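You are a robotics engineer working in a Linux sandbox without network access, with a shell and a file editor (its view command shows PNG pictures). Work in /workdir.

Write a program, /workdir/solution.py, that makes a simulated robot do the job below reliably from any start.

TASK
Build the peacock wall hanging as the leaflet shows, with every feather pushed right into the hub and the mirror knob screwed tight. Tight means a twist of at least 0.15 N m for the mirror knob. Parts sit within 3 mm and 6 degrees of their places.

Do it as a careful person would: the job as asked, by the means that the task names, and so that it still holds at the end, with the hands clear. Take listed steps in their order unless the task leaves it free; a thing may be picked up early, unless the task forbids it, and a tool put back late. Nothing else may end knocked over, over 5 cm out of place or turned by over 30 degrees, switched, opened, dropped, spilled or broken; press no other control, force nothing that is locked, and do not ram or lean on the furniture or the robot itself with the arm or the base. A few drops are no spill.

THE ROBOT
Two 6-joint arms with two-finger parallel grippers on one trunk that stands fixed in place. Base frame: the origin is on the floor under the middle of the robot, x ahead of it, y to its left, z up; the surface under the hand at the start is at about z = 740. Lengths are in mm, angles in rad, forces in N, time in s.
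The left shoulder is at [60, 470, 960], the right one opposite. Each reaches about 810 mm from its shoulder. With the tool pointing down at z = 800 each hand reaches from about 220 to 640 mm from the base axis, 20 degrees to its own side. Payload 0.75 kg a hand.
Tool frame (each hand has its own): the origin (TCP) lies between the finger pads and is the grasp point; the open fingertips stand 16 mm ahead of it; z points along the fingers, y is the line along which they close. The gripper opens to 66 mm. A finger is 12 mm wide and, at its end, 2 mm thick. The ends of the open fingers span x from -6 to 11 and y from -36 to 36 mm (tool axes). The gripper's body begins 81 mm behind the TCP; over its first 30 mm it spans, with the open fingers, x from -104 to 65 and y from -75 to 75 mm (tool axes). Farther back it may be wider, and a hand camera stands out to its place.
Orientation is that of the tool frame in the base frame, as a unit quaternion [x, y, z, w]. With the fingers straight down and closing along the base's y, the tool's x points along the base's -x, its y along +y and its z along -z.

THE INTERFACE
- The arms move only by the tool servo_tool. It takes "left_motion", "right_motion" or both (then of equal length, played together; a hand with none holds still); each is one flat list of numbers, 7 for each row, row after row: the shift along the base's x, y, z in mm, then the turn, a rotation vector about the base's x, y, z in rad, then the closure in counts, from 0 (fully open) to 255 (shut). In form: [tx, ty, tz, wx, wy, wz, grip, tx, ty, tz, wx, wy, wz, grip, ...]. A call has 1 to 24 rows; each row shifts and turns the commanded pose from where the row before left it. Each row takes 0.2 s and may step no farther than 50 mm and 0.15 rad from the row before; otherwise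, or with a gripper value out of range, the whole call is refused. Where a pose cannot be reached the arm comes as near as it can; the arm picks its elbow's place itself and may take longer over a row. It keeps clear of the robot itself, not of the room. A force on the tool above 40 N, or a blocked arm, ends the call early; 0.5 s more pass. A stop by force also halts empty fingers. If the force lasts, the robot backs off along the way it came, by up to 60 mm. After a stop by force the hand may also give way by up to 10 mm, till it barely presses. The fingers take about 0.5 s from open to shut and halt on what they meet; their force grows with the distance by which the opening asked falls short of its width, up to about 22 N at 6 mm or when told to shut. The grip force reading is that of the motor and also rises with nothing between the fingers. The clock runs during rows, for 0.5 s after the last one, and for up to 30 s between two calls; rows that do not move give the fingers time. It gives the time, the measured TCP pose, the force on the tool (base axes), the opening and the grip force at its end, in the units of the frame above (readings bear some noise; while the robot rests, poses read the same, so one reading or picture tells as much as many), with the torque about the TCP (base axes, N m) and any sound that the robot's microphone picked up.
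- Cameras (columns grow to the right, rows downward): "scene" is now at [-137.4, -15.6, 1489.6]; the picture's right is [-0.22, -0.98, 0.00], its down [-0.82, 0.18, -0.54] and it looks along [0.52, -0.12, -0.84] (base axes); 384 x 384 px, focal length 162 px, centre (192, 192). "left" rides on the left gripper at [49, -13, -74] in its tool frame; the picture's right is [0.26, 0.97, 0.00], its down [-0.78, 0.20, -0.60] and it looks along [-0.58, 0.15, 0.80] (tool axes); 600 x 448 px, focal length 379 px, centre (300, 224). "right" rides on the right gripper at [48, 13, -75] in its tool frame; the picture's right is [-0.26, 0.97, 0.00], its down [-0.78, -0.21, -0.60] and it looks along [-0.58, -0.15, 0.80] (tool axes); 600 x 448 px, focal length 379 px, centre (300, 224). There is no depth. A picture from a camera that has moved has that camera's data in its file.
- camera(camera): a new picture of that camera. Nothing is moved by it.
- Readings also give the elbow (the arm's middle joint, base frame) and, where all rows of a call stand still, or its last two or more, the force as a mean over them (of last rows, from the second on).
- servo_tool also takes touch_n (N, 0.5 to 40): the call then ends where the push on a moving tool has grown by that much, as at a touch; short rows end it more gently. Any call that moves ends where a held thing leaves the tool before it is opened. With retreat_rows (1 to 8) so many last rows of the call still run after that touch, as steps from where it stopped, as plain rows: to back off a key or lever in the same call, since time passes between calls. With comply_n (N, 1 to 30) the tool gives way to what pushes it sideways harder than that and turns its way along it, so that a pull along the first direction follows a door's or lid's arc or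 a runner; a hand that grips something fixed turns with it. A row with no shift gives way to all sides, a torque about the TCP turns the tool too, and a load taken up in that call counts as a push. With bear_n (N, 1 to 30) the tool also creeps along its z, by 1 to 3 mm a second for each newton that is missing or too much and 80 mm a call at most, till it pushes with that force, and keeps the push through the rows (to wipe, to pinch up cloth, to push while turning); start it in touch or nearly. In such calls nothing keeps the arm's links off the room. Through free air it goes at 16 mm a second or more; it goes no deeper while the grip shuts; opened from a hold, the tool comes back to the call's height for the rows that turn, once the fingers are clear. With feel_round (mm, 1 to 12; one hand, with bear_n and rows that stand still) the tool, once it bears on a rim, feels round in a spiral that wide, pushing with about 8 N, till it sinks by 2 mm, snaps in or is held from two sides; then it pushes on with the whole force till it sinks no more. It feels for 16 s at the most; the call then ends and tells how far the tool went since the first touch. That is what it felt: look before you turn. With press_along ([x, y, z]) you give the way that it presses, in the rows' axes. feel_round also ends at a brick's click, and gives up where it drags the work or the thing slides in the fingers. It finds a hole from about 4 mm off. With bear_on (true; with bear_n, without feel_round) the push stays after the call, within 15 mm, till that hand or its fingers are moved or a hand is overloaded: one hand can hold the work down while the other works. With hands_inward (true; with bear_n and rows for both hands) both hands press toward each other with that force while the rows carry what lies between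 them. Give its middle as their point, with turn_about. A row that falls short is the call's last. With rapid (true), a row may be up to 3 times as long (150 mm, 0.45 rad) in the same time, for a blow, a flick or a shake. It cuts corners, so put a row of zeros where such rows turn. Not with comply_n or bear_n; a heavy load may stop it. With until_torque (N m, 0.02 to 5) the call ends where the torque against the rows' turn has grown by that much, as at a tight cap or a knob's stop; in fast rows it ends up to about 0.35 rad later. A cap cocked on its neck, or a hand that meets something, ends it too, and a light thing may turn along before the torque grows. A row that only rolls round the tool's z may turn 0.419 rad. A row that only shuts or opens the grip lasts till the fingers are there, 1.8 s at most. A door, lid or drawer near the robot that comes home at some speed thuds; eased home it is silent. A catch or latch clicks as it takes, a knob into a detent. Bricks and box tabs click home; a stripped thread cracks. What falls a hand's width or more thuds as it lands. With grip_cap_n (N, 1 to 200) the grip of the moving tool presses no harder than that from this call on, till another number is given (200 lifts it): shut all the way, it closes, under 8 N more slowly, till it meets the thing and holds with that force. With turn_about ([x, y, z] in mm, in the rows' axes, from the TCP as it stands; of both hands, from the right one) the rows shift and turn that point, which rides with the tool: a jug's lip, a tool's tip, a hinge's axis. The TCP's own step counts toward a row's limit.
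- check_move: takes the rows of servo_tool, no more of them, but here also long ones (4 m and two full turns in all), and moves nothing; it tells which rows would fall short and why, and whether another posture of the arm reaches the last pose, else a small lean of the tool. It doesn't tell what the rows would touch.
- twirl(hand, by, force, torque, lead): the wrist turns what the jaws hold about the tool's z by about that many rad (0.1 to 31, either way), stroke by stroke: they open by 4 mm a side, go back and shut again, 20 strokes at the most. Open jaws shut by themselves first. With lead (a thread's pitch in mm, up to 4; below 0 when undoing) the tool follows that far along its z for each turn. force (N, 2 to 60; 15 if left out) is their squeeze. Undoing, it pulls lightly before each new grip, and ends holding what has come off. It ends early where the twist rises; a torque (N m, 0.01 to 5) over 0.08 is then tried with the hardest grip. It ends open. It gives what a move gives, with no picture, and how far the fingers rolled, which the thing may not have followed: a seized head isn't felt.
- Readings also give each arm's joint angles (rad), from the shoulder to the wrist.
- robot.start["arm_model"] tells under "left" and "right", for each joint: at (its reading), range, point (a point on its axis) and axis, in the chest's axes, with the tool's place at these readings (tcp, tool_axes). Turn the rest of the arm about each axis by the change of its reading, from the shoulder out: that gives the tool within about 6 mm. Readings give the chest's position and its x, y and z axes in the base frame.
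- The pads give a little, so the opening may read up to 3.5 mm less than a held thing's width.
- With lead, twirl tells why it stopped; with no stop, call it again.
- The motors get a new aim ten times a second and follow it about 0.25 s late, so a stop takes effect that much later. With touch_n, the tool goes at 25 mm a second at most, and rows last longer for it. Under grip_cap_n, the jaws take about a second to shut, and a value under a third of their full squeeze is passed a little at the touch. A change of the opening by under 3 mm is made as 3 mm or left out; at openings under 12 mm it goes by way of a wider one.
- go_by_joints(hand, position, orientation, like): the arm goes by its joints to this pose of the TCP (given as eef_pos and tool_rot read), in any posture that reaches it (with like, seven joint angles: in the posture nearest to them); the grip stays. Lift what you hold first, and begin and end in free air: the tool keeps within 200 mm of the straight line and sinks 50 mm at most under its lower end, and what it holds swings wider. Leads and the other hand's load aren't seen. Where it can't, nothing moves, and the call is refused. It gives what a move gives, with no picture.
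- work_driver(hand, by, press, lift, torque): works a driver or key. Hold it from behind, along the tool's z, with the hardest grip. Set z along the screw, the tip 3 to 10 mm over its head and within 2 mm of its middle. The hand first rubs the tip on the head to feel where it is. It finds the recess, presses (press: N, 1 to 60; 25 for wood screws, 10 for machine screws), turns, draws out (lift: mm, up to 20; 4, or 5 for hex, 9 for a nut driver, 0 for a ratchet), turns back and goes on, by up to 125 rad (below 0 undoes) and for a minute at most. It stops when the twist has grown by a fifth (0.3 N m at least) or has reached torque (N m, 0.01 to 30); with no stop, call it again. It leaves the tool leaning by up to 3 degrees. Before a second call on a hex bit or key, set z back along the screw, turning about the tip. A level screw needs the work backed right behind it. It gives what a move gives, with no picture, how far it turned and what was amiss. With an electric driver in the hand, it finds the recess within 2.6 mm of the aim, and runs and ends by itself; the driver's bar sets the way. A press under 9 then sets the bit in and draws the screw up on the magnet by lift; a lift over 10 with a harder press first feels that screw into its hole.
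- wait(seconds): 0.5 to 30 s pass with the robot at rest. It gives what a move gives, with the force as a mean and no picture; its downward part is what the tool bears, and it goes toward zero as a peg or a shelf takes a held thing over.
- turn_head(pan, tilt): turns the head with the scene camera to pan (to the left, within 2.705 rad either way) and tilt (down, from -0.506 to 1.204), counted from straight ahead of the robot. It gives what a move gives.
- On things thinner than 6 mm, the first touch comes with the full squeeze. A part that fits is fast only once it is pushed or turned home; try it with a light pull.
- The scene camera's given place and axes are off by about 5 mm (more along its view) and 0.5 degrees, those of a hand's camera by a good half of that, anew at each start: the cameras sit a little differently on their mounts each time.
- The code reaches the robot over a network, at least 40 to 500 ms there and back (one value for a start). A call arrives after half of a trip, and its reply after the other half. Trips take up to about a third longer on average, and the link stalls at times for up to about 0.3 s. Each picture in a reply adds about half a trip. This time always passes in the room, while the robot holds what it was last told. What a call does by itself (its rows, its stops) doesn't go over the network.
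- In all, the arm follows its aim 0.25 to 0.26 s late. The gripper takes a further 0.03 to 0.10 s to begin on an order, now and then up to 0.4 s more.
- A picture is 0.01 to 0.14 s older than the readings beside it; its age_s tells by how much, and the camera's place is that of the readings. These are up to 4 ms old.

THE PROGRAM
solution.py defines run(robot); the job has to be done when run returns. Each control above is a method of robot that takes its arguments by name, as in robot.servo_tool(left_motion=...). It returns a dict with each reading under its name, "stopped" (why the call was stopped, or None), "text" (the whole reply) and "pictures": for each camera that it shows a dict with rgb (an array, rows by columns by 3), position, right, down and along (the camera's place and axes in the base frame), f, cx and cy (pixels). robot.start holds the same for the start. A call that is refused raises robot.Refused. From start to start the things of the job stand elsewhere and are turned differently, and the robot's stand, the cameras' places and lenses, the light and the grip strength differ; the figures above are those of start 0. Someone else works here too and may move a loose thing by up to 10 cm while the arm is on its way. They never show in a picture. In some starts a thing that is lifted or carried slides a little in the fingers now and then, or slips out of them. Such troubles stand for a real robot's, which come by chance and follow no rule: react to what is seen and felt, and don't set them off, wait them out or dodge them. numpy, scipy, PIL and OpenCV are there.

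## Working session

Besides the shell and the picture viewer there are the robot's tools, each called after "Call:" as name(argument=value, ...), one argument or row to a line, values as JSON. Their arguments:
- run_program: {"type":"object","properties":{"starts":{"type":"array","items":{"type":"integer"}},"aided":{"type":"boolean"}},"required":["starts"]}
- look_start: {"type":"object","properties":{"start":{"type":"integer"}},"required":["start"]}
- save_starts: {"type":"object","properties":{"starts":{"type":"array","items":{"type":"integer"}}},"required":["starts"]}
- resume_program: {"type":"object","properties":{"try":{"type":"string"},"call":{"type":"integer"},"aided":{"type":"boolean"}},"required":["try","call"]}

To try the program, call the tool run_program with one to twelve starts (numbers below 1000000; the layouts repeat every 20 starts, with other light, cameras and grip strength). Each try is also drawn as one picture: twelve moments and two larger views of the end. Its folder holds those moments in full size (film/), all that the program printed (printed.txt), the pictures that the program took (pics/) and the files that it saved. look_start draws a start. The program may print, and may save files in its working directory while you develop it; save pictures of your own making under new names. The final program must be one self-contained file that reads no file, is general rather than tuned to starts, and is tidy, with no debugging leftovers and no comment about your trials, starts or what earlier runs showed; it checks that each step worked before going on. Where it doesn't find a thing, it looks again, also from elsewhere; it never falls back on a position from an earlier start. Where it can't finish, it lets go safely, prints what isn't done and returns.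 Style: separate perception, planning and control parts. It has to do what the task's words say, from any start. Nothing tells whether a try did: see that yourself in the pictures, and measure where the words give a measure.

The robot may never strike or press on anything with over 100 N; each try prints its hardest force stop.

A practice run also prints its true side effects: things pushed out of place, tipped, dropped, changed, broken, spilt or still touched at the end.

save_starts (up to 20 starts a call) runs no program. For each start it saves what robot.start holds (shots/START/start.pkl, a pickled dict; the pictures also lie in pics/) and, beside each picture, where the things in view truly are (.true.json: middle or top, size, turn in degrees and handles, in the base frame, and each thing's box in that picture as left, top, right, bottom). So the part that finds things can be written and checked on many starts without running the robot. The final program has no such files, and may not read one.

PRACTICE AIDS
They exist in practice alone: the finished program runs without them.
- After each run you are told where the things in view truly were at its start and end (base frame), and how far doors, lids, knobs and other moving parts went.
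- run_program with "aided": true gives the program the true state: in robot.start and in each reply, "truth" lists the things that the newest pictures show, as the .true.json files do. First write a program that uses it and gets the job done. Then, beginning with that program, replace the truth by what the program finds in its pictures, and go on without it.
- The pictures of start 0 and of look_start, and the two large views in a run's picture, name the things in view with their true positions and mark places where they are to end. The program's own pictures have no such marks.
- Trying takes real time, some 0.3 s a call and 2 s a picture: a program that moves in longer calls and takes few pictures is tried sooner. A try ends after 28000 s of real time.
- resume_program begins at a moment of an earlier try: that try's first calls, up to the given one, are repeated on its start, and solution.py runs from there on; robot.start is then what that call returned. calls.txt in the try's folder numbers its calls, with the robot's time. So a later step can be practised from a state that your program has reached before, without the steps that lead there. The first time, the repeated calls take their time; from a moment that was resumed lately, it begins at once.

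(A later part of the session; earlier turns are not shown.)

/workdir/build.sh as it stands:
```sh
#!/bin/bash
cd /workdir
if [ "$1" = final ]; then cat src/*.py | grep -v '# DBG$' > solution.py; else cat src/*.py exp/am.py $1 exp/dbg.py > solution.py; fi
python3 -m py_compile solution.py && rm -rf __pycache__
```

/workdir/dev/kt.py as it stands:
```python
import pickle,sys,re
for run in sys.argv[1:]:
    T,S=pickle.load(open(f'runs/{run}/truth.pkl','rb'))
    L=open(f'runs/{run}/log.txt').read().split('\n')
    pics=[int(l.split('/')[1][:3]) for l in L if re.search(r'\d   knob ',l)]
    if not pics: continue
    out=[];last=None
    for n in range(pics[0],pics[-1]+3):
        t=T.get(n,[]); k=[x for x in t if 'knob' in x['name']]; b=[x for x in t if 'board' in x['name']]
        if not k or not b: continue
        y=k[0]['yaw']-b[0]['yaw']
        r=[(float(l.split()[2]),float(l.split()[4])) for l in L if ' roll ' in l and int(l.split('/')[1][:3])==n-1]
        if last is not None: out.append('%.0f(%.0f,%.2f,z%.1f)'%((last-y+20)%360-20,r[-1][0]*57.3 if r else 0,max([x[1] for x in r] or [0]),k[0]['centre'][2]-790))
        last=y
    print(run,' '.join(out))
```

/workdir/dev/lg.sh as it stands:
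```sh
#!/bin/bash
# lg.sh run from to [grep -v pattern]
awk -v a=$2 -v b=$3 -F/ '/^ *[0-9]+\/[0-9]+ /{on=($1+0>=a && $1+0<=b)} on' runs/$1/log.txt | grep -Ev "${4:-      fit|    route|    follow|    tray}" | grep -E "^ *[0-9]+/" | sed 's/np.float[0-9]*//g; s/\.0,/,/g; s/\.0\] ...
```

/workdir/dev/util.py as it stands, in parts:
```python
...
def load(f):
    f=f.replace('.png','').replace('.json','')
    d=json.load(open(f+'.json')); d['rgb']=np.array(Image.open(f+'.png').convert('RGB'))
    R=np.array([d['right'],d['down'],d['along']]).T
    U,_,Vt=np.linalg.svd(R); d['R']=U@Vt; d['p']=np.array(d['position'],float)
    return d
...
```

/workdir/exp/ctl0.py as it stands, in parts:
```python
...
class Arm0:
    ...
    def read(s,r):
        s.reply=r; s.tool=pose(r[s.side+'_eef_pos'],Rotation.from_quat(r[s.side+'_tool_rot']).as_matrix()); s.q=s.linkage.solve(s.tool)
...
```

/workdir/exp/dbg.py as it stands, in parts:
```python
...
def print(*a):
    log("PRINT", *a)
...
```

Call:
resume_program(
  try="066_start8818",
  call=343,
  aided=true,
)

```text
start 8818: the program ran to its end; ended at 1387 s after 338 calls; force stops 0; side effects: none; picture: runs/072_start8818/film.png
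truly, at the start (base frame, mm): peacock board middle [472.0, -3.0, 766.0], turned -94.0 degrees; long feather middle [371.0, 335.0, 750.0], turned -87.0 degrees; short feather middle [396.0, -218.0, 750.0], turned -1.0 degrees; long feather middle [429.0, 338.0, 750.0], turned -87.0 degrees; short feather middle [395.0, -274.0, 750.0], turned -1.0 degrees; long feather middle [487.0, 340.0, 750.0], turned -87.0 degrees; short feather middle [394.0, -330.0, 750.0], turned -1.0 degrees; long feather middle [545.0, 343.0, 750.0], turned -87.0 degrees; short feather middle [393.0, -386.0, 750.0], turned -1.0 degrees; long feather middle [698.0, 411.0, 745.0], turned -101.0 degrees; peacock wing middle [503.0, -218.0, 750.0], turned -14.0 degrees; peacock wing middle [594.0, -258.0, 750.0], turned -91.0 degrees; peacock body middle [570.0, -372.0, 750.0], turned -91.0 degrees; mirror knob middle [467.0, -369.0, 752.0], turned -91.0 degrees; peacock piece tray middle [494.0, -303.0, 746.0], turned -91.0 degrees
truly, at the end (base frame, mm): peacock board middle [357.0, -29.0, 766.0], turned -80.0 degrees; long feather middle [368.0, 29.0, 755.0], turned 50.0 degrees; short feather middle [335.0, 23.0, 755.0], turned 69.0 degrees; long feather middle [387.0, -78.0, 755.0], turned -30.0 degrees; short feather middle [376.0, -47.0, 755.0], turned -9.0 degrees; long feather middle [314.0, 48.0, 755.0], turned 89.0 degrees; short feather middle [353.0, -86.0, 755.0], turned -53.0 degrees; long feather middle [396.0, -21.0, 755.0], turned 11.0 degrees; short feather middle [368.0, -4.0, 755.0], turned 31.0 degrees; long feather middle [342.0, -116.0, 755.0], turned -70.0 degrees; peacock wing middle [504.0, -230.0, 750.0], turned -10.0 degrees; peacock wing middle [597.0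, -264.0, 750.0], turned -87.0 degrees; peacock body middle [579.0, -379.0, 750.0], turned -88.0 degrees; mirror knob middle [477.0, -382.0, 752.0], turned -88.0 degrees; long feather tray middle [487.0, 340.0, 746.0], turned -87.0 degrees; peacock piece tray middle [500.0, -315.0, 746.0], turned -87.0 degrees

{'boardmoved': 1, 'approach': 2, 'refit short feather': 1, 'refit long feather': 1} moves 6 [681, 125] real 553 cpu 111
```

```bash
cd /workdir && dev/lg.sh 072_start8818 321 720 '      fit|    tray|follow|check|route|resurvey|review|carry|in hand|sight' 200 | head -40
```

```text
 343/000 MOVE right longF [403.2 -90.8 750.0 | 0.0 0.0 150.4] w30 lean(0 -0) cost 0.0 seat 4 
 347/001 RETRY boardmoved
 347/001 board moved [6.4 -89.7 -0.4 | 0.0 0.0 13.3]
 347/001 observe []
 347/001 RETRY approach
 356/005 EXAMINED longF area 0 tilt 154 [238.1 -10.5 838.8 | -96.9 120.6 10.7] 44.0 786.0
 359/006 observe []
 359/006 traces longF 274 [[359. -58. 750.]]
 367/009 EXAMINED longF area 0 tilt 50 [410.7 25.5 808.1 | 13.3 54.4 92.9] 44.0 766.0
 369/010 observe []
 369/010 traces longF 116 [[ 386. -114. 750.]]
 376/013 EXAMINED longF area 35 tilt 74 [324.0 -43.1 741.7 | -12.5 -89.9 109.4] 41.0 739.0
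 379/014 observe []
 379/014 traces longF 300 [[ 405. -106. 750.]]
 387/017 EXAMINED longF area 106 tilt 78 [409.3 -89.6 770.3 | -25.6 -92.1 110] 29.0 766.0
 394/020 EXAMINED longF area 5 tilt 27 [408.5 -149.2 796.0 | 26.9 -2.6 -14.9] 14.0 788.0
 396/021 observe [('left wing', [509, -228, 755], -10), ('right wing', [602, -264, 755], -87), ('body', [584, -378, 755], -88)]
 396/021 traces longF 98 [[ 609. -237. 750.]]
 403/024 EXAMINED longF area 130 tilt 143 [441.0 -451.2 790.9 | 118.7 79.1 -5.1] 45.0 739.0
 410/027 EXAMINED longF area 78 tilt 163 [553.8 -331.6 758.5 | -49.6 164.0 -23.6] 9.0 741.0
 413/028 observe []
 413/028 traces longF 14 [[338. 70. 750.]]
 415/029 observe []
 415/029 traces longF 44 [[408. 328. 750.]]
 417/030 observe []
 417/030 traces longF 0 [[ 550. -130. 750.]]
 420/031 observe []
 420/031 traces longF 17 [[ 266. -419. 750.]]
 422/032 observe [('right wing', [602, -263, 755], -87), ('left wing', [508, -228, 755], -11), ('body', [583, -378, 755], -88)]
 422/032 traces longF 64 [[ 628. -240. 750.]]
 424/033 observe [('right wing', [605, -262, 755], -87), ('knob', [483, -380, 758], -78), ('body', [585, -377, 756], -88)]
 424/033 traces longF 94 [[ 615. -275. 750.]]
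 431/036 EXAMINED longF area 0 tilt 97 [620.2 -273.3 797.0 | 89.7 38.2 9.3] 44.0 755.0
 434/037 observe []
 434/037 traces longF 23 [[613. 235. 750.]]
 437/038 observe [('right wing', [602, -262, 755], -87), ('body', [583, -377, 755], -88)]
 437/038 traces longF 31 [[ 631. -392. 750.]]
 440/039 observe []
 440/039 traces longF 216 [[278. 492. 750.]]
 447/042 EXAMINED longF area 40 tilt 114 [361.2 511.0 745.0 | 103.8 -81.5 77.1] 95.0 740.0
```

```bash
cd /workdir && dev/lg.sh 072_start8818 447 720 '      fit|    tray|follow|check|route|resurvey|review|carry|in hand|sight|observe|traces' 170 | head -40; python3 - <<'E'
import pickle
T,S=pickle.load(open('runs/072_start8818/truth.pkl','rb'))
last={}
for k in sorted(T):
    for t in T[k]:
        key=None
        if 'piece tray' in t['name'] or 'board' in t['name']: key=t['name']
        elif t['name']=='long feather' and t['tilt']>3: key='tumbled'
        if key:
            v=(t['centre'],t['yaw'],t['tilt'])
            if key not in last or max(abs(a-b) for a,b in zip(v[0],last[key][0]))>3: print(k,S.get(k,{}).get('call'),key,v); last[key]=v
E
ls runs/072_start8818/pics | wc -l
```

```text
 447/042 EXAMINED longF area 40 tilt 114 [361.2 511.0 745.0 | 103.8 -81.5 77.1] 95.0 740.0
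 476/054 EXAMINED longF area 188 tilt 91 [400.3 -103.8 762.6 | 52.9 101.8 107.3] 35.0 760.0
 483/057 EXAMINED longF area 0 tilt 91 [352.9 58.5 801.0 | -90.1 14.3 -8.1] 30.0 780.0
 496/062 EXAMINED longF area 306 tilt 91 [400.1 -100.8 763.6 | 53.1 102.1 108.3] 36.0 760.0
 503/065 EXAMINED longF area 0 tilt 85 [453.2 99.2 774.1 | 10.8 -95.1 -84.3] 62.0 772.0
 512/069 EXAMINED longF area 340 tilt 108 [395.9 -96.7 764.5 | 58.4 122.2 96.1] 37.0 759.0
 519/072 EXAMINED longF area 0 tilt 67 [396.6 123.0 740.3 | -75.6 -10.6 -91.1] 88.0 739.0
 530/076 EXAMINED longF area 55 tilt 145 [421.8 282.8 798.9 | 66.8 141.9 -43.2] 52.0 739.0
 545/082 EXAMINED longF area 0 tilt 155 [369.4 -389.2 751.9 | -123.5 -102.9 -26.9] 46.0 743.0
 590/100 EXAMINED longF area 111 tilt 84 [400.7 -104.8 764.0 | 50.7 92.5 112] 35.0 761.0
 590/100 righting 269 600 [(1.4), (1.4), (1.5)]
 590/100 MOVE right longF [400.7 -104.8 764.0 | 50.7 92.5 112] w10 lean(-11 -79) cost 1.4 [616.1 -60.0 740.0 | 0.0 0.0 180] TUMBLED
 595/100 down [0.6 1.0 0.4 | 0.2 -0.3 0] 28
 596/100 grip 9.2 10.0 [0.5 0.9 -0.4 | 0.1 -0.3 0.2]
 604/100 release [616.3 -58.7 743.6 | 18.9 70.2 164.6] [-0.0 0.3 0.5 | 0.4 -0.1 -0]
 616/104 EXAMINED longF area 1026 tilt 1 [590.0 -3.6 742.9 | 1.4 1.2 -133.2] 3.0 740.0
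 616/104 MOVE right longF [590.0 -3.6 740.0 | -0.0 -0.0 -133.2] w30 lean(-10 -0) cost 0.4 seat 4 
 622/106 down [-2.8 -1.5 -2.3 | -0.6 0.6 -0.1] 48
 623/106 grip 28.6 30.4 [0.3 -3.5 -2.0 | -0.6 0.5 -0.3]
 642/113 RETRY refit shortF
 642/113 RETRY refit longF
 642/113 MOVE left shortF [331.0 -0.1 750.8 | 0.0 0.0 72] w24 lean(0 -0) cost 1.6 seat 3 
 645/114 RETRY approach
 645/114 MOVE left shortF [330.7 -1.0 750.3 | 0.0 0.0 72.6] w24 lean(-10 -2) cost 2.5 seat 3 
 651/116 down [0.0 0.1 -0.2 | -0.3 -0.2 0.4] 29
 652/116 grip 22.7 24 [-0.3 -1.9 -0.2 | -0.4 -0.2 0.1]
 661/119 MOVE left longF [319.5 2.7 750.8 | 0.0 0.0 88.7] w30 lean(0 -0) cost 0.0 seat 8 
 667/121 down [0.7 -0.2 -0.4 | -0.5 -0.2 0.1] 48
 668/121 grip 28.6 30.4 [0.3 -1.0 -0.7 | -0.3 -0.3 0.1]
1 347 peacock board ([377.0, -40.0, 766.0], -79.0, 0)
1 347 tumbled ([362.0, -64.0, 772.0], 137.0, 90)
1 347 peacock piece tray ([500.0, -315.0, 746.0], -87.0, 0)
101 610 peacock board ([357.0, -28.0, 766.0], -80.0, 0)
250
```

```bash
cd /workdir && ./build.sh && rm -rf /tmp/src_073 && cp -r src /tmp/src_073 && python3 -c "import ast;ast.parse(open('solution.py').read())" && df -h /workdir | tail -1
```

```text
/dev/vda        252G  4.3G   77G   6% /
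```

Call:
run_program(
  starts=[9906,9907,9912,9915,9916,9918,9919,9900,9902,9904,9909,9913],
  aided=true,
)

```text
start 9906: the program ran to its end; ended at 1977 s after 1058 calls; force stops 1, the hardest at 40 N; side effects: none; picture: runs/073_start9906/film.png
truly, at the start (base frame, mm): peacock board middle [502.0, 119.0, 766.0], turned -164.0 degrees; long feather middle [364.0, 491.0, 750.0], turned -98.0 degrees; short feather middle [403.0, -134.0, 750.0], turned -2.0 degrees; long feather middle [422.0, 483.0, 750.0], turned -98.0 degrees; short feather middle [401.0, -190.0, 750.0], turned -2.0 degrees; long feather middle [479.0, 475.0, 750.0], turned -98.0 degrees; short feather middle [398.0, -246.0, 750.0], turned -2.0 degrees; long feather middle [537.0, 467.0, 750.0], turned -98.0 degrees; short feather middle [396.0, -302.0, 750.0], turned -2.0 degrees; long feather middle [707.0, 431.0, 745.0], turned 45.0 degrees; peacock wing middle [490.0, -127.0, 750.0], turned -64.0 degrees; peacock wing middle [573.0, -210.0, 750.0], turned 80.0 degrees; peacock body middle [573.0, -292.0, 750.0], turned -92.0 degrees; mirror knob middle [471.0, -287.0, 752.0], turned -92.0 degrees; peacock piece tray middle [500.0, -222.0, 746.0], turned -92.0 degrees
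truly, at the end (base frame, mm): peacock board middle [427.0, 84.0, 766.0], turned -162.0 degrees; long feather middle [381.0, 47.0, 755.0], turned -112.0 degrees; short feather middle [452.0, 75.0, 755.0], turned -54.0 degrees; long feather middle [497.0, 138.0, 755.0], turned 8.0 degrees; long feather middle [338.0, 85.0, 755.0], turned -151.0 degrees; short feather middle [475.0, 113.0, 755.0], turned -13.0 degrees; long feather middle [484.0, 81.0, 755.0], turned -33.0 degrees; short feather middle [371.0, 78.0, 755.0], turned -130.0 degrees; long feather middle [440.0, 46.0, 755.0], turned -71.0 degrees; peacock wing middle [437.0, 152.0, 770.0], turned -161.0 degrees; peacock wing middle [378.0, 133.0, 770.0], turned -162.0 degrees; peacock body middle [416.0, 112.0, 780.0], turned -162.0 degrees; mirror knob middle [409.0, 138.0, 792.0], turned 67.0 degrees; long feather tray middle [504.0, 392.0, 746.0], turned -123.0 degrees; peacock piece tray middle [500.0, -222.0, 746.0], turned -92.0 degrees
 121/043 the short feather is not where it was
 298/096 the seat is out of reach with this grasp
 533/161 stopped in row 4 (right hand): the held thing left the tool; the c
 633/189 the knob is not where it was
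 662/199 stopped in row 5 (left hand): the force on the tool passed its lim
 677/203 the fingers did not get round the short feather
1058/254 The peacock is built, and its knob is tight.
{'ghost short feather': 1, 'approach': 5, 'refit short feather': 4, 'refit long feather': 4} moves 40 [1058, 254] real 2700 cpu 183

start 9907: the program ran to its end; ended at 1730 s after 911 calls; force stops 0; side effects: none; picture: runs/073_start9907/film.png
truly, at the start (base frame, mm): peacock board middle [492.0, -14.0, 766.0], turned 173.0 degrees; long feather middle [370.0, 341.0, 750.0], turned -96.0 degrees; short feather middle [411.0, -282.0, 750.0], turned -3.0 degrees; long feather middle [428.0, 336.0, 750.0], turned -96.0 degrees; short feather middle [408.0, -338.0, 750.0], turned -3.0 degrees; long feather middle [486.0, 330.0, 750.0], turned -96.0 degrees; short feather middle [405.0, -394.0, 750.0], turned -3.0 degrees; long feather middle [543.0, 324.0, 750.0], turned -96.0 degrees; short feather middle [402.0, -450.0, 750.0], turned -3.0 degrees; long feather middle [719.0, 305.0, 745.0], turned -126.0 degrees; peacock wing middle [494.0, -283.0, 750.0], turned 159.0 degrees; peacock wing middle [588.0, -279.0, 750.0], turned -116.0 degrees; peacock body middle [579.0, -443.0, 750.0], turned -93.0 degrees; mirror knob middle [477.0, -436.0, 752.0], turned -93.0 degrees; peacock piece tray middle [507.0, -371.0, 746.0], turned -93.0 degrees
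truly, at the end (base frame, mm): peacock board middle [394.0, 56.0, 766.0], turned 177.0 degrees; long feather middle [446.0, 33.0, 755.0], turned -54.0 degrees; short feather middle [415.0, 40.0, 755.0], turned -72.0 degrees; long feather middle [478.0, 82.0, 755.0], turned -13.0 degrees; short feather middle [372.0, 42.0, 755.0], turned -111.0 degrees; long feather middle [311.0, 90.0, 755.0], turned -172.0 degrees; short feather middle [339.0, 71.0, 755.0], turned -151.0 degrees; long feather middle [393.0, 16.0, 755.0], turned -91.0 degrees; short feather middle [449.0, 66.0, 755.0], turned -34.0 degrees; long feather middle [339.0, 37.0, 755.0], turned -130.0 degrees; peacock wing middle [427.0, 117.0, 770.0], turned 177.0 degrees; peacock wing middle [365.0, 120.0, 770.0], turned 177.0 degrees; peacock body middle [394.0, 87.0, 780.0], turned 177.0 degrees; mirror knob middle [396.0, 113.0, 792.0], turned 97.0 degrees; peacock piece tray middle [507.0, -371.0, 746.0], turned -93.0 degrees; long feather tray middle [486.0, 330.0, 746.0], turned -96.0 degrees
 255/084 the fingers did not get round the long feather
 533/167 a pose is out of reach
 622/195 the seat is out of reach with this grasp
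 911/221 The peacock is built, and its knob is tight.
{'ghost short feather': 1, 'alias 0 1': 3, 'alias 0 3': 1, 'refit long feather': 1, 'approach': 1} moves 29 [911, 221] real 2475 cpu 145

start 9912: the program ran to its end; ended at 1534 s after 947 calls; force stops 0; side effects: none; picture: runs/073_start9912/film.png
truly, at the start (base frame, mm): peacock board middle [510.0, -46.0, 766.0], turned -169.0 degrees; long feather middle [364.0, 259.0, 750.0], turned -86.0 degrees; short feather middle [410.0, -251.0, 750.0], turned 164.0 degrees; long feather middle [422.0, 263.0, 750.0], turned -86.0 degrees; short feather middle [395.0, -316.0, 750.0], turned 158.0 degrees; long feather middle [480.0, 267.0, 750.0], turned -86.0 degrees; short feather middle [405.0, -385.0, 750.0], turned -5.0 degrees; long feather middle [537.0, 271.0, 750.0], turned -86.0 degrees; short feather middle [401.0, -440.0, 750.0], turned -5.0 degrees; long feather middle [736.0, 340.0, 745.0], turned -136.0 degrees; peacock wing middle [477.0, -317.0, 750.0], turned -4.0 degrees; peacock wing middle [602.0, -361.0, 750.0], turned -171.0 degrees; peacock body middle [578.0, -439.0, 750.0], turned -95.0 degrees; peacock piece tray middle [508.0, -366.0, 746.0], turned -95.0 degrees; long feather tray middle [480.0, 267.0, 746.0], turned -86.0 degrees
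truly, at the end (base frame, mm): peacock board middle [402.0, 6.0, 766.0], turned -163.0 degrees; long feather middle [459.0, 2.0, 755.0], turned -34.0 degrees; short feather middle [451.0, 33.0, 755.0], turned -15.0 degrees; long feather middle [473.0, 59.0, 755.0], turned 7.0 degrees; short feather middle [427.0, -3.0, 755.0], turned -55.0 degrees; long feather middle [313.0, 9.0, 755.0], turned -153.0 degrees; long feather middle [357.0, -31.0, 755.0], turned -111.0 degrees; short feather middle [345.0, 1.0, 755.0], turned -132.0 degrees; long feather middle [414.0, -33.0, 755.0], turned -73.0 degrees; peacock wing middle [413.0, 74.0, 770.0], turned -163.0 degrees; peacock wing middle [354.0, 56.0, 770.0], turned -163.0 degrees; peacock body middle [392.0, 34.0, 780.0], turned -163.0 degrees; mirror knob middle [385.0, 60.0, 792.0], turned -145.0 degrees; peacock piece tray middle [508.0, -366.0, 746.0], turned -95.0 degrees; long feather tray middle [479.0, 268.0, 746.0], turned -86.0 degrees
 475/149 the seat is out of reach with this grasp
 577/170 the left wing does not go in
 947/221 The peacock is built, and its knob is tight.
{'approach': 1, 'alias 0 2': 1, 'refit long feather': 2, 'enter left wing': 5, 'refit body': 1} moves 27 [947, 221] real 2353 cpu 114

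start 9915: the program ran to its end; ended at 1711 s after 897 calls; force stops 0; side effects: none; picture: runs/073_start9915/film.png
truly, at the start (base frame, mm): peacock board middle [456.0, 67.0, 766.0], turned -90.0 degrees; long feather middle [346.0, 400.0, 750.0], turned -91.0 degrees; short feather middle [381.0, -195.0, 750.0], turned 29.0 degrees; long feather middle [404.0, 399.0, 750.0], turned -91.0 degrees; short feather middle [397.0, -244.0, 750.0], turned 2.0 degrees; long feather middle [462.0, 397.0, 750.0], turned -91.0 degrees; short feather middle [399.0, -300.0, 750.0], turned 2.0 degrees; long feather middle [520.0, 396.0, 750.0], turned -91.0 degrees; short feather middle [400.0, -356.0, 750.0], turned 2.0 degrees; long feather middle [687.0, 409.0, 745.0], turned -85.0 degrees; peacock wing middle [478.0, -218.0, 750.0], turned 29.0 degrees; peacock wing middle [562.0, -178.0, 750.0], turned 70.0 degrees; peacock body middle [576.0, -335.0, 750.0], turned -88.0 degrees; long feather tray middle [462.0, 397.0, 746.0], turned -91.0 degrees; peacock piece tray middle [498.0, -270.0, 746.0], turned -88.0 degrees
truly, at the end (base frame, mm): peacock board middle [359.0, 35.0, 766.0], turned -91.0 degrees; long feather middle [399.0, 34.0, 755.0], turned -1.0 degrees; short feather middle [348.0, 91.0, 755.0], turned 58.0 degrees; long feather middle [382.0, 88.0, 755.0], turned 36.0 degrees; short feather middle [374.0, 13.0, 755.0], turned -22.0 degrees; long feather middle [378.0, -20.0, 755.0], turned -41.0 degrees; short feather middle [375.0, 58.0, 755.0], turned 21.0 degrees; long feather middle [332.0, 119.0, 755.0], turned 78.0 degrees; short feather middle [344.0, -20.0, 755.0], turned -63.0 degrees; long feather middle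 [327.0, -48.0, 755.0], turned -82.0 degrees; peacock wing middle [298.0, 68.0, 770.0], turned -91.0 degrees; peacock wing middle [297.0, 6.0, 770.0], turned -91.0 degrees; peacock body middle [328.0, 35.0, 780.0], turned -90.0 degrees; mirror knob middle [302.0, 36.0, 792.0], turned -83.0 degrees; long feather tray middle [462.0, 397.0, 746.0], turned -91.0 degrees; peacock piece tray middle [498.0, -270.0, 746.0], turned -88.0 degrees
 402/126 stopped in row 10 (right hand): the held thing left the tool; the 
 429/135 nothing in reach would help
 448/141 the fingers missed the right wing
 538/168 stopped in row 10 (right hand): the held thing left the tool; the 
 897/224 The peacock is built, and its knob is tight.
{'alias 0 1': 1, 'approach': 1, 'refit short feather': 1, 'refit long feather': 2} moves 26 [897, 224] real 2691 cpu 429

start 9916: the program ran to its end; ended at 2093 s after 981 calls; force stops 0; side effects: none; picture: runs/073_start9916/film.png
truly, at the start (base frame, mm): peacock board middle [504.0, 96.0, 766.0], turned 170.0 degrees; long feather middle [379.0, 388.0, 750.0], turned -90.0 degrees; short feather middle [395.0, -176.0, 750.0], turned 3.0 degrees; long feather middle [437.0, 388.0, 750.0], turned -90.0 degrees; short feather middle [398.0, -231.0, 750.0], turned 3.0 degrees; long feather middle [495.0, 387.0, 750.0], turned -90.0 degrees; short feather middle [401.0, -287.0, 750.0], turned 3.0 degrees; long feather middle [553.0, 387.0, 750.0], turned -90.0 degrees; short feather middle [405.0, -343.0, 750.0], turned 3.0 degrees; long feather middle [704.0, 461.0, 745.0], turned -130.0 degrees; peacock wing middle [513.0, -243.0, 750.0], turned 122.0 degrees; peacock wing middle [596.0, -201.0, 750.0], turned -87.0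 degrees; peacock body middle [580.0, -316.0, 750.0], turned -87.0 degrees; long feather tray middle [495.0, 387.0, 746.0], turned -90.0 degrees; peacock piece tray middle [500.0, -254.0, 746.0], turned -87.0 degrees
truly, at the end (base frame, mm): peacock board middle [388.0, 1.0, 766.0], turned 175.0 degrees; long feather middle [332.0, -16.0, 755.0], turned -134.0 degrees; short feather middle [365.0, -14.0, 755.0], turned -114.0 degrees; long feather middle [474.0, 23.0, 755.0], turned -15.0 degrees; short feather middle [408.0, -17.0, 755.0], turned -77.0 degrees; long feather middle [307.0, 37.0, 755.0], turned -174.0 degrees; short feather middle [444.0, 8.0, 755.0], turned -37.0 degrees; long feather middle [384.0, -40.0, 755.0], turned -97.0 degrees; short feather middle [334.0, 17.0, 755.0], turned -153.0 degrees; long feather middle [440.0, -25.0, 755.0], turned -57.0 degrees; peacock wing middle [425.0, 59.0, 770.0], turned 174.0 degrees; peacock wing middle [362.0, 65.0, 770.0], turned 176.0 degrees; peacock body middle [390.0, 31.0, 780.0], turned 174.0 degrees; mirror knob middle [393.0, 57.0, 792.0], turned -98.0 degrees; long feather tray middle [495.0, 387.0, 746.0], turned -90.0 degrees; peacock piece tray middle [500.0, -254.0, 746.0], turned -87.0 degrees
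 171/057 the long feather is not where it was
 435/132 the left wing does not go in
 637/182 the body does not go in
 981/234 The peacock is built, and its knob is tight.
{'alias 0 2': 1, 'enter long feather': 1, 'alias 0 1': 1, 'enter left wing': 5, 'enter body': 5} moves 22 [981, 234] real 3134 cpu 129

start 9918: the program ran to its end; ended at 1322 s after 706 calls; force stops 0; side effects: none; picture: runs/073_start9918/film.png
truly, at the start (base frame, mm): peacock board middle [472.0, -3.0, 766.0], turned -94.0 degrees; long feather middle [371.0, 335.0, 750.0], turned -87.0 degrees; short feather middle [396.0, -218.0, 750.0], turned -1.0 degrees; long feather middle [429.0, 338.0, 750.0], turned -87.0 degrees; short feather middle [395.0, -274.0, 750.0], turned -1.0 degrees; long feather middle [487.0, 340.0, 750.0], turned -87.0 degrees; short feather middle [394.0, -330.0, 750.0], turned -1.0 degrees; long feather middle [545.0, 343.0, 750.0], turned -87.0 degrees; short feather middle [393.0, -386.0, 750.0], turned -1.0 degrees; long feather middle [698.0, 412.0, 745.0], turned -101.0 degrees; peacock wing middle [503.0, -218.0, 750.0], turned -14.0 degrees; peacock wing middle [594.0, -258.0, 750.0], turned -91.0 degrees; peacock body middle [570.0, -372.0, 750.0], turned -91.0 degrees; mirror knob middle [467.0, -369.0, 752.0], turned -91.0 degrees; peacock piece tray middle [494.0, -303.0, 746.0], turned -91.0 degrees; long feather tray middle [487.0, 340.0, 746.0], turned -87.0 degrees
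truly, at the end (base frame, mm): peacock board middle [367.0, 46.0, 766.0], turned -93.0 degrees; long feather middle [390.0, 101.0, 755.0], turned 39.0 degrees; short feather middle [382.0, 22.0, 755.0], turned -24.0 degrees; long feather middle [385.0, -10.0, 755.0], turned -43.0 degrees; short feather middle [384.0, 67.0, 755.0], turned 19.0 degrees; long feather middle [408.0, 44.0, 755.0], turned -3.0 degrees; short feather middle [357.0, 102.0, 755.0], turned 59.0 degrees; long feather middle [341.0, 131.0, 755.0], turned 77.0 degrees; short feather middle [351.0, -9.0, 755.0], turned -65.0 degrees; long feather middle [333.0, -37.0, 755.0], turned -83.0 degrees; peacock wing middle [307.0, 80.0, 770.0], turned -94.0 degrees; peacock wing middle [304.0, 18.0, 770.0], turned -93.0 degrees; peacock body middle [337.0, 46.0, 780.0], turned -93.0 degrees; mirror knob middle [311.0, 49.0, 792.0], turned -93.0 degrees; long feather tray middle [487.0, 340.0, 746.0], turned -87.0 degrees; peacock piece tray middle [494.0, -303.0, 746.0], turned -91.0 degrees
 706/166 The peacock is built, and its knob is tight.
{'enter short feather': 1, 'press long feather': 1, 'alias 0 3': 1, 'press left wing': 2, 'refit long feather': 1} moves 19 [706, 166] real 1884 cpu 75

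start 9919: the program ran to its end; ended at 1383 s after 730 calls; force stops 0; side effects: none; picture: runs/073_start9919/film.png
truly, at the start (base frame, mm): peacock board middle [496.0, -16.0, 766.0], turned -6.0 degrees; long feather middle [368.0, 312.0, 750.0], turned -87.0 degrees; short feather middle [381.0, -281.0, 750.0], turned 3.0 degrees; long feather middle [425.0, 315.0, 750.0], turned -87.0 degrees; short feather middle [383.0, -340.0, 750.0], turned 162.0 degrees; long feather middle [483.0, 318.0, 750.0], turned -87.0 degrees; short feather middle [387.0, -393.0, 750.0], turned 3.0 degrees; long feather middle [541.0, 322.0, 750.0], turned -87.0 degrees; short feather middle [391.0, -449.0, 750.0], turned 3.0 degrees; long feather middle [742.0, 288.0, 745.0], turned 136.0 degrees; peacock wing middle [494.0, -309.0, 750.0], turned -87.0 degrees; peacock wing middle [584.0, -255.0, 750.0], turned -162.0 degrees; peacock body middle [566.0, -422.0, 750.0], turned -87.0 degrees; long feather tray middle [483.0, 318.0, 746.0], turned -87.0 degrees; peacock piece tray middle [485.0, -359.0, 746.0], turned -87.0 degrees
truly, at the end (base frame, mm): peacock board middle [374.0, -16.0, 766.0], turned -7.0 degrees; long feather middle [431.0, -3.0, 755.0], turned 43.0 degrees; short feather middle [427.0, -35.0, 755.0], turned 24.0 degrees; long feather middle [323.0, 12.0, 755.0], turned 123.0 degrees; short feather middle [318.0, -21.0, 755.0], turned 143.0 degrees; long feather middle [379.0, 25.0, 755.0], turned 83.0 degrees; short feather middle [398.0, -3.0, 755.0], turned 63.0 degrees; long feather middle [288.0, -35.0, 755.0], turned 163.0 degrees; short feather middle [355.0, 3.0, 755.0], turned 101.0 degrees; long feather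 middle [453.0, -56.0, 755.0], turned 3.0 degrees; peacock wing middle [335.0, -73.0, 770.0], turned -8.0 degrees; peacock wing middle [397.0, -81.0, 770.0], turned -7.0 degrees; peacock body middle [371.0, -46.0, 780.0], turned -8.0 degrees; peacock piece tray middle [485.0, -359.0, 746.0], turned -87.0 degrees; long feather tray middle [483.0, 318.0, 746.0], turned -87.0 degrees
 113/038 the short feather is not where it was
 730/179 The peacock is built, and its knob is tight.
{'alias 0 3': 1, 'alias 0 6': 1} moves 20 [730, 179] real 2003 cpu 97

start 9900: the program ran to its end; ended at 1210 s after 663 calls; force stops 0; side effects: none; picture: runs/073_start9900/film.png
truly, at the start (base frame, mm): peacock board middle [408.0, -76.0, 766.0], turned 9.0 degrees; long feather middle [252.0, 247.0, 750.0], turned -91.0 degrees; short feather middle [286.0, -267.0, 750.0], turned 167.0 degrees; long feather middle [310.0, 247.0, 750.0], turned -91.0 degrees; short feather middle [300.0, -322.0, 750.0], turned 0.0 degrees; long feather middle [368.0, 246.0, 750.0], turned -91.0 degrees; short feather middle [300.0, -378.0, 750.0], turned 0.0 degrees; long feather middle [426.0, 245.0, 750.0], turned -91.0 degrees; short feather middle [300.0, -434.0, 750.0], turned 0.0 degrees; long feather middle [645.0, 282.0, 745.0], turned -51.0 degrees; peacock wing middle [411.0, -301.0, 750.0], turned -90.0 degrees; peacock wing middle [499.0, -303.0, 750.0], turned -90.0 degrees; peacock body middle [477.0, -417.0, 750.0], turned -90.0 degrees; mirror knob middle [374.0, -416.0, 752.0], turned -90.0 degrees; peacock piece tray middle [400.0, -350.0, 746.0], turned -90.0 degrees; long feather tray middle [368.0, 246.0, 746.0], turned -91.0 degrees
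truly, at the end (base frame, mm): peacock board middle [358.0, -54.0, 766.0], turned 6.0 degrees; long feather middle [278.0, -92.0, 755.0], turned 175.0 degrees; long feather middle [410.0, -27.0, 755.0], turned 56.0 degrees; long feather middle [301.0, -38.0, 755.0], turned 135.0 degrees; short feather middle [304.0, -73.0, 755.0], turned 157.0 degrees; long feather middle [353.0, -13.0, 755.0], turned 96.0 degrees; short feather middle [335.0, -41.0, 755.0], turned 115.0 degrees; long feather middle [444.0, -74.0, 755.0], turned 16.0 degrees; peacock wing middle [334.0, -118.0, 770.0], turned 6.0 degrees; peacock wing middle [395.0, -112.0, 770.0], turned 6.0 degrees; peacock body middle [362.0, -84.0, 780.0], turned 7.0 degrees; peacock piece tray middle [400.0, -350.0, 746.0], turned -90.0 degrees; long feather tray middle [368.0, 246.0, 746.0], turned -91.0 degrees
 224/075 the long feather is not where it was
 663/166 The peacock is built, and its knob is tight.
{'boardmoved': 1, 'approach': 1, 'press short feather': 1} moves 19 [663, 166] real 1691 cpu 81

start 9902: the program ran to its end; ended at 1437 s after 828 calls; force stops 0; side effects: none; picture: runs/073_start9902/film.png
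truly, at the start (base frame, mm): peacock board middle [412.0, 76.0, 766.0], turned -15.0 degrees; long feather middle [276.0, 454.0, 750.0], turned -103.0 degrees; short feather middle [310.0, -177.0, 750.0], turned -56.0 degrees; long feather middle [333.0, 441.0, 750.0], turned -103.0 degrees; short feather middle [286.0, -234.0, 750.0], turned -7.0 degrees; long feather middle [389.0, 428.0, 750.0], turned -103.0 degrees; short feather middle [279.0, -290.0, 750.0], turned -7.0 degrees; long feather middle [446.0, 415.0, 750.0], turned -103.0 degrees; short feather middle [272.0, -345.0, 750.0], turned -7.0 degrees; long feather middle [502.0, 402.0, 750.0], turned -103.0 degrees; peacock wing middle [400.0, -205.0, 750.0], turned 151.0 degrees; peacock wing middle [488.0, -203.0, 750.0], turned 139.0 degrees; peacock body middle [450.0, -350.0, 750.0], turned -97.0 degrees; mirror knob middle [348.0, -336.0, 752.0], turned -97.0 degrees; long feather tray middle [389.0, 428.0, 746.0], turned -103.0 degrees; peacock piece tray middle [382.0, -274.0, 746.0], turned -97.0 degrees
truly, at the end (base frame, mm): peacock board middle [373.0, 19.0, 766.0], turned -29.0 degrees; long feather middle [286.0, 33.0, 755.0], turned 140.0 degrees; short feather middle [318.0, 34.0, 755.0], turned 121.0 degrees; long feather middle [392.0, 54.0, 755.0], turned 62.0 degrees; short feather middle [361.0, 43.0, 755.0], turned 83.0 degrees; long feather middle [433.0, -47.0, 755.0], turned -18.0 degrees; short feather middle [400.0, 22.0, 755.0], turned 41.0 degrees; long feather middle [336.0, 64.0, 755.0], turned 100.0 degrees; short feather middle [416.0, -19.0, 755.0], turned 3.0 degrees; long feather middle [432.0, 12.0, 755.0], turned 22.0 degrees; peacock wing middle [316.0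, -20.0, 770.0], turned -29.0 degrees; peacock wing middle [371.0, -50.0, 770.0], turned -29.0 degrees; peacock body middle [360.0, -8.0, 780.0], turned -28.0 degrees; mirror knob middle [346.0, -31.0, 792.0], turned -124.0 degrees; long feather tray middle [389.0, 428.0, 746.0], turned -103.0 degrees; peacock piece tray middle [382.0, -274.0, 746.0], turned -97.0 degrees
  34/015 the board is not where it was
 828/198 The peacock is built, and its knob is tight.
{'alias 4 12': 1, 'approach': 2, 'alias 186 237': 1, 'alias 0 8': 1, 'alias 0 1': 2, 'refit short feather': 3, 'refit long feather': 1} moves 28 [828, 198] real 2158 cpu 112

start 9904: the program ran to its end; ended at 1303 s after 751 calls; force stops 0; side effects: none; picture: runs/073_start9904/film.png
truly, at the start (base frame, mm): peacock board middle [428.0, -32.0, 766.0], turned -25.0 degrees; long feather middle [332.0, 273.0, 750.0], turned -81.0 degrees; short feather middle [331.0, -268.0, 750.0], turned -84.0 degrees; long feather middle [389.0, 282.0, 750.0], turned -81.0 degrees; long feather middle [446.0, 291.0, 750.0], turned -81.0 degrees; long feather middle [504.0, 301.0, 750.0], turned -81.0 degrees; long feather middle [561.0, 310.0, 750.0], turned -81.0 degrees; peacock wing middle [423.0, -291.0, 750.0], turned 63.0 degrees; peacock wing middle [519.0, -308.0, 750.0], turned -30.0 degrees; peacock body middle [490.0, -437.0, 750.0], turned -95.0 degrees; peacock piece tray middle [419.0, -363.0, 746.0], turned -95.0 degrees; long feather tray middle [446.0, 291.0, 746.0], turned -81.0 degrees; peacock leaflet middle [738.0, -48.0, 873.0], turned -88.0 degrees
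truly, at the end (base frame, mm): peacock board middle [361.0, -72.0, 766.0], turned -28.0 degrees; long feather middle [272.0, -60.0, 755.0], turned 144.0 degrees; short feather middle [388.0, -68.0, 755.0], turned 41.0 degrees; long feather middle [379.0, -36.0, 755.0], turned 63.0 degrees; short feather middle [348.0, -48.0, 755.0], turned 85.0 degrees; long feather middle [419.0, -78.0, 755.0], turned 23.0 degrees; short feather middle [404.0, -109.0, 755.0], turned 1.0 degrees; long feather middle [322.0, -28.0, 755.0], turned 102.0 degrees; short feather middle [305.0, -57.0, 755.0], turned 124.0 degrees; long feather middle [421.0, -136.0, 755.0], turned -16.0 degrees; peacock wing middle [304.0, -112.0, 770.0], turned -27.0 degrees; peacock wing middle [360.0, -141.0, 770.0], turned -27.0 degrees; peacock body middle [348.0, -99.0, 780.0], turned -27.0 degrees; mirror knob middle [334.0, -122.0, 792.0], turned -105.0 degrees; peacock piece tray middle [419.0, -363.0, 746.0], turned -95.0 degrees; long feather tray middle [447.0, 291.0, 746.0], turned -81.0 degrees
 751/190 The peacock is built, and its knob is tight.
{'alias 0 4': 1, 'alias 0 2': 1, 'alias 0 1': 1, 'refit long feather': 4, 'refit short feather': 1} moves 22 [751, 190] real 1856 cpu 99

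start 9909: the program ran to its end; ended at 1432 s after 783 calls; force stops 0; side effects: none; picture: runs/073_start9909/film.png
truly, at the start (base frame, mm): peacock board middle [397.0, -26.0, 766.0], turned 168.0 degrees; long feather middle [276.0, 405.0, 750.0], turned -98.0 degrees; short feather middle [291.0, -228.0, 750.0], turned 169.0 degrees; long feather middle [334.0, 398.0, 750.0], turned -98.0 degrees; short feather middle [282.0, -275.0, 750.0], turned 0.0 degrees; long feather middle [391.0, 390.0, 750.0], turned -98.0 degrees; short feather middle [282.0, -331.0, 750.0], turned 0.0 degrees; long feather middle [449.0, 382.0, 750.0], turned -98.0 degrees; short feather middle [283.0, -387.0, 750.0], turned 0.0 degrees; long feather middle [634.0, 363.0, 745.0], turned -101.0 degrees; peacock wing middle [407.0, -301.0, 750.0], turned 90.0 degrees; peacock wing middle [473.0, -227.0, 750.0], turned 83.0 degrees; peacock body middle [459.0, -369.0, 750.0], turned -90.0 degrees; mirror knob middle [357.0, -368.0, 752.0], turned -90.0 degrees; peacock piece tray middle [382.0, -302.0, 746.0], turned -90.0 degrees; long feather tray middle [391.0, 390.0, 746.0], turned -98.0 degrees
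truly, at the end (base frame, mm): peacock board middle [338.0, 17.0, 766.0], turned 169.0 degrees; long feather middle [279.0, 8.0, 755.0], turned -141.0 degrees; short feather middle [314.0, 6.0, 755.0], turned -119.0 degrees; long feather middle [387.0, -13.0, 755.0], turned -62.0 degrees; short feather middle [356.0, -2.0, 755.0], turned -81.0 degrees; long feather middle [261.0, 63.0, 755.0], turned 179.0 degrees; short feather middle [394.0, 19.0, 755.0], turned -43.0 degrees; long feather middle [330.0, -22.0, 755.0], turned -101.0 degrees; short feather middle [286.0, 40.0, 755.0], turned -161.0 degrees; long feather middle [425.0, 30.0, 755.0], turned -21.0 degrees; peacock wing middle [380.0, 72.0, 770.0], turned 169.0 degrees; peacock wing middle [319.0, 84.0, 770.0], turned 168.0 degrees; peacock body middle [342.0, 47.0, 780.0], turned 169.0 degrees; mirror knob middle [349.0, 73.0, 792.0], turned -64.0 degrees; long feather tray middle [391.0, 390.0, 746.0], turned -98.0 degrees; peacock piece tray middle [382.0, -302.0, 746.0], turned -90.0 degrees
 206/071 stopped in row 18 (left hand): the held thing left the tool; the c
 303/097 the long feather is not where it was
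 432/136 the left wing is not where it was
 783/194 The peacock is built, and its knob is tight.
{'press short feather': 1, 'ghost long feather': 2, 'approach': 1, 'alias 0 1': 1, 'refit short feather': 1, 'refit long feather': 2} moves 25 [783, 194] real 2073 cpu 119

start 9913: the program ran to its end; ended at 1614 s after 788 calls; force stops 0; side effects: none; picture: runs/073_start9913/film.png
truly, at the start (base frame, mm): peacock board middle [379.0, -107.0, 766.0], turned -166.0 degrees; long feather middle [259.0, 271.0, 750.0], turned -98.0 degrees; long feather middle [317.0, 264.0, 750.0], turned -98.0 degrees; short feather middle [292.0, -383.0, 750.0], turned 2.0 degrees; long feather middle [374.0, 256.0, 750.0], turned -98.0 degrees; short feather middle [294.0, -439.0, 750.0], turned 2.0 degrees; long feather middle [432.0, 248.0, 750.0], turned -98.0 degrees; short feather middle [296.0, -495.0, 750.0], turned 2.0 degrees; long feather middle [489.0, 241.0, 750.0], turned -98.0 degrees; peacock wing middle [407.0, -320.0, 750.0], turned 2.0 degrees; peacock wing middle [480.0, -405.0, 750.0], turned -74.0 degrees; peacock body middle [472.0, -472.0, 750.0], turned -88.0 degrees; mirror knob middle [369.0, -475.0, 752.0], turned -88.0 degrees; peacock piece tray middle [393.0, -408.0, 746.0], turned -88.0 degrees; long feather tray middle [374.0, 256.0, 746.0], turned -98.0 degrees; peacock leaflet middle [739.0, -51.0, 873.0], turned -88.0 degrees
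truly, at the end (base frame, mm): peacock board middle [383.0, -32.0, 766.0], turned -160.0 degrees; long feather middle [294.0, -34.0, 755.0], turned -149.0 degrees; long feather middle [338.0, -70.0, 755.0], turned -111.0 degrees; long feather middle [441.0, -33.0, 755.0], turned -30.0 degrees; long feather middle [451.0, 24.0, 755.0], turned 10.0 degrees; long feather middle [396.0, -71.0, 755.0], turned -70.0 degrees; peacock wing middle [391.0, 36.0, 770.0], turned -159.0 degrees; peacock wing middle [332.0, 15.0, 770.0], turned -160.0 degrees; peacock body middle [371.0, -5.0, 780.0], turned -160.0 degrees; mirror knob middle [364.0, 21.0, 792.0], turned -106.0 degrees; peacock piece tray middle [393.0, -408.0, 746.0], turned -88.0 degrees; long feather tray middle [375.0, 258.0, 746.0], turned -97.0 degrees
  35/015 the board is not where it was
 274/092 stopped in row 13 (left hand): the held thing left the tool; the c
 296/099 stopped in row 9 (left hand): the held thing left the tool; the co
 788/199 The peacock is built, and its knob is tight.
{'approach': 1, 'press short feather': 1, 'enter short feather': 1, 'alias 0 1': 1, 'alias 0 2': 1, 'refit short feather': 2, 'refit long feather': 3} moves 24 [788, 199] real 2351 cpu 97
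```

```bash
cd /workdir && python3 dev/ver.py $(ls runs | grep ^073) | cut -c1-200; python3 dev/kt.py $(ls runs | grep ^073) | cut -c1-200; python3 - <<'E'
import pickle
T,S=pickle.load(open('runs/073_start9906/truth.pkl','rb'))
last={}
for k in sorted(T):
    for t in T[k]:
        key=t['name'] if 'tray' in t['name'] else None
        if key:
            v=(t['centre'],t['yaw'],t['tilt'])
            if key not in last or max(abs(a-b) for a,b in zip(v[0],last[key][0]))>3: print(k,S.get(k,{}).get('call'),key,v,'prev seen',last.get(key+'k')); last[key]=v
            last[key+'k']=k
E
```

```text
073_start9900 tilt 0 seen 13 missing [] max 1.8 mm 2 deg
073_start9902 tilt 0 seen 13 missing [] max 2.4 mm 2 deg
073_start9904 tilt 0 seen 13 missing [] max 2.0 mm 3 deg
073_start9906 tilt 0 seen 13 missing [] max 1.9 mm 2 deg
073_start9907 tilt 0 seen 13 missing [] max 1.9 mm 3 deg
073_start9909 tilt 0 seen 13 missing [] max 1.6 mm 2 deg
073_start9912 tilt 0 seen 13 missing [] max 2.3 mm 2 deg
073_start9913 tilt 0 seen 13 missing [] max 1.9 mm 2 deg
073_start9915 tilt 0 seen 13 missing [] max 2.3 mm 3 deg
073_start9916 tilt 0 seen 13 missing [] max 1.8 mm 2 deg
073_start9918 tilt 0 seen 13 missing [] max 1.7 mm 2 deg
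073_start9919 tilt 0 seen 13 missing [] max 1.6 mm 2 deg
073_start9900 315(309,0.16,z7.0) 315(309,0.11,z6.0) 318(309,0.15,z5.0) 313(309,0.18,z4.0) 315(309,0.17,z3.0) 313(309,0.18,z2.0) 273(309,0.39,z2.0) 0(0,0.00,z2.0)
073_start9902 322(309,0.14,z7.0) 313(309,0.15,z6.0) 315(309,0.13,z5.0) 311(309,0.13,z4.0) 316(309,0.16,z3.0) 314(309,0.16,z2.0) 290(309,0.27,z2.0) 7(43,0.41,z2.0) 0(0,0.00,z2.0)
073_start9904 302(309,0.18,z7.0) 311(309,0.12,z6.0) 313(309,0.13,z5.0) 314(309,0.13,z4.0) 313(309,0.12,z3.0) 312(309,0.16,z2.0) 300(309,0.22,z2.0) 6(77,0.40,z2.0) 0(0,0.00,z2.0)
073_start9906 303(309,0.14,z7.0) 308(309,0.16,z6.0) 310(309,0.13,z5.0) 313(309,0.15,z4.0) 314(309,0.16,z3.0) 315(309,0.18,z2.0) 279(309,0.23,z2.0) 24(26,0.42,z2.0) 0(0,0.00,z2.0)
073_start9907 314(309,0.12,z7.0) 314(309,0.11,z6.0) 314(309,0.13,z5.0) 313(309,0.16,z4.0) 312(309,0.14,z3.0) 311(309,0.14,z2.0) 282(309,0.30,z2.0) 0(17,0.25,z2.0) 0(26,0.27,z2.0) 1(60,0.36,z2.0)
073_start9909 307(309,0.12,z7.0) 310(309,0.15,z6.0) 313(309,0.14,z5.0) 315(309,0.15,z4.0) 314(309,0.15,z3.0) 319(309,0.17,z2.0) 288(301,0.39,z2.0) 0(0,0.00,z2.0)
073_start9912 301(309,0.14,z7.0) 307(309,0.17,z6.0) 310(309,0.16,z5.0) 316(309,0.16,z4.0) 316(309,0.15,z3.0) 313(309,0.16,z2.0) 313(309,0.19,z2.0) 15(17,0.45,z2.0) 0(0,0.00,z2.0)
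073_start9913 313(309,0.15,z7.0) 313(309,0.15,z6.0) 317(309,0.13,z5.0) 321(309,0.15,z4.0) 312(309,0.14,z3.0) 319(309,0.15,z2.0) 278(284,0.41,z2.0) 0(0,0.00,z2.0)
073_start9915 307(309,0.15,z7.0) 309(309,0.13,z6.0) 314(309,0.12,z5.0) 314(309,0.16,z4.0) 314(309,0.13,z3.0) 315(309,0.18,z2.0) 292(309,0.14,z2.0) 12(26,0.43,z2.0)
073_start9916 312(309,0.14,z7.0) 312(309,0.15,z6.0) 306(309,0.15,z5.0) 301(309,0.17,z4.0) 308(309,0.17,z3.0) 311(309,0.17,z2.0) 313(309,0.22,z2.0) 11(26,0.33,z2.0) 2(26,0.33,z2.0) 0(0,0.00,z2.0)
073_start9918 305(309,0.14,z7.0) 302(309,0.11,z6.0) 308(309,0.17,z5.0) 311(309,0.11,z4.0) 314(309,0.15,z3.0) 316(309,0.15,z2.0) 311(309,0.41,z2.0) 0(0,0.00,z2.0)
073_start9919 306(309,0.15,z7.0) 310(309,0.14,z6.0) 313(309,0.16,z5.0) 314(309,0.15,z4.0) 315(309,0.15,z3.0) 315(309,0.16,z2.0) 289(301,0.33,z2.0) 0(26,0.33,z2.0) 0(0,0.00,z2.0)
1 2 peacock piece tray ([500.0, -222.0, 746.0], -92.0, 0) prev seen None
2 5 long feather tray ([479.0, 475.0, 746.0], -98.0, 0) prev seen None
95 295 long feather tray ([490.0, 380.0, 746.0], -129.0, 0) prev seen 94
133 425 long feather tray ([503.0, 390.0, 746.0], -124.0, 0) prev seen 132
```

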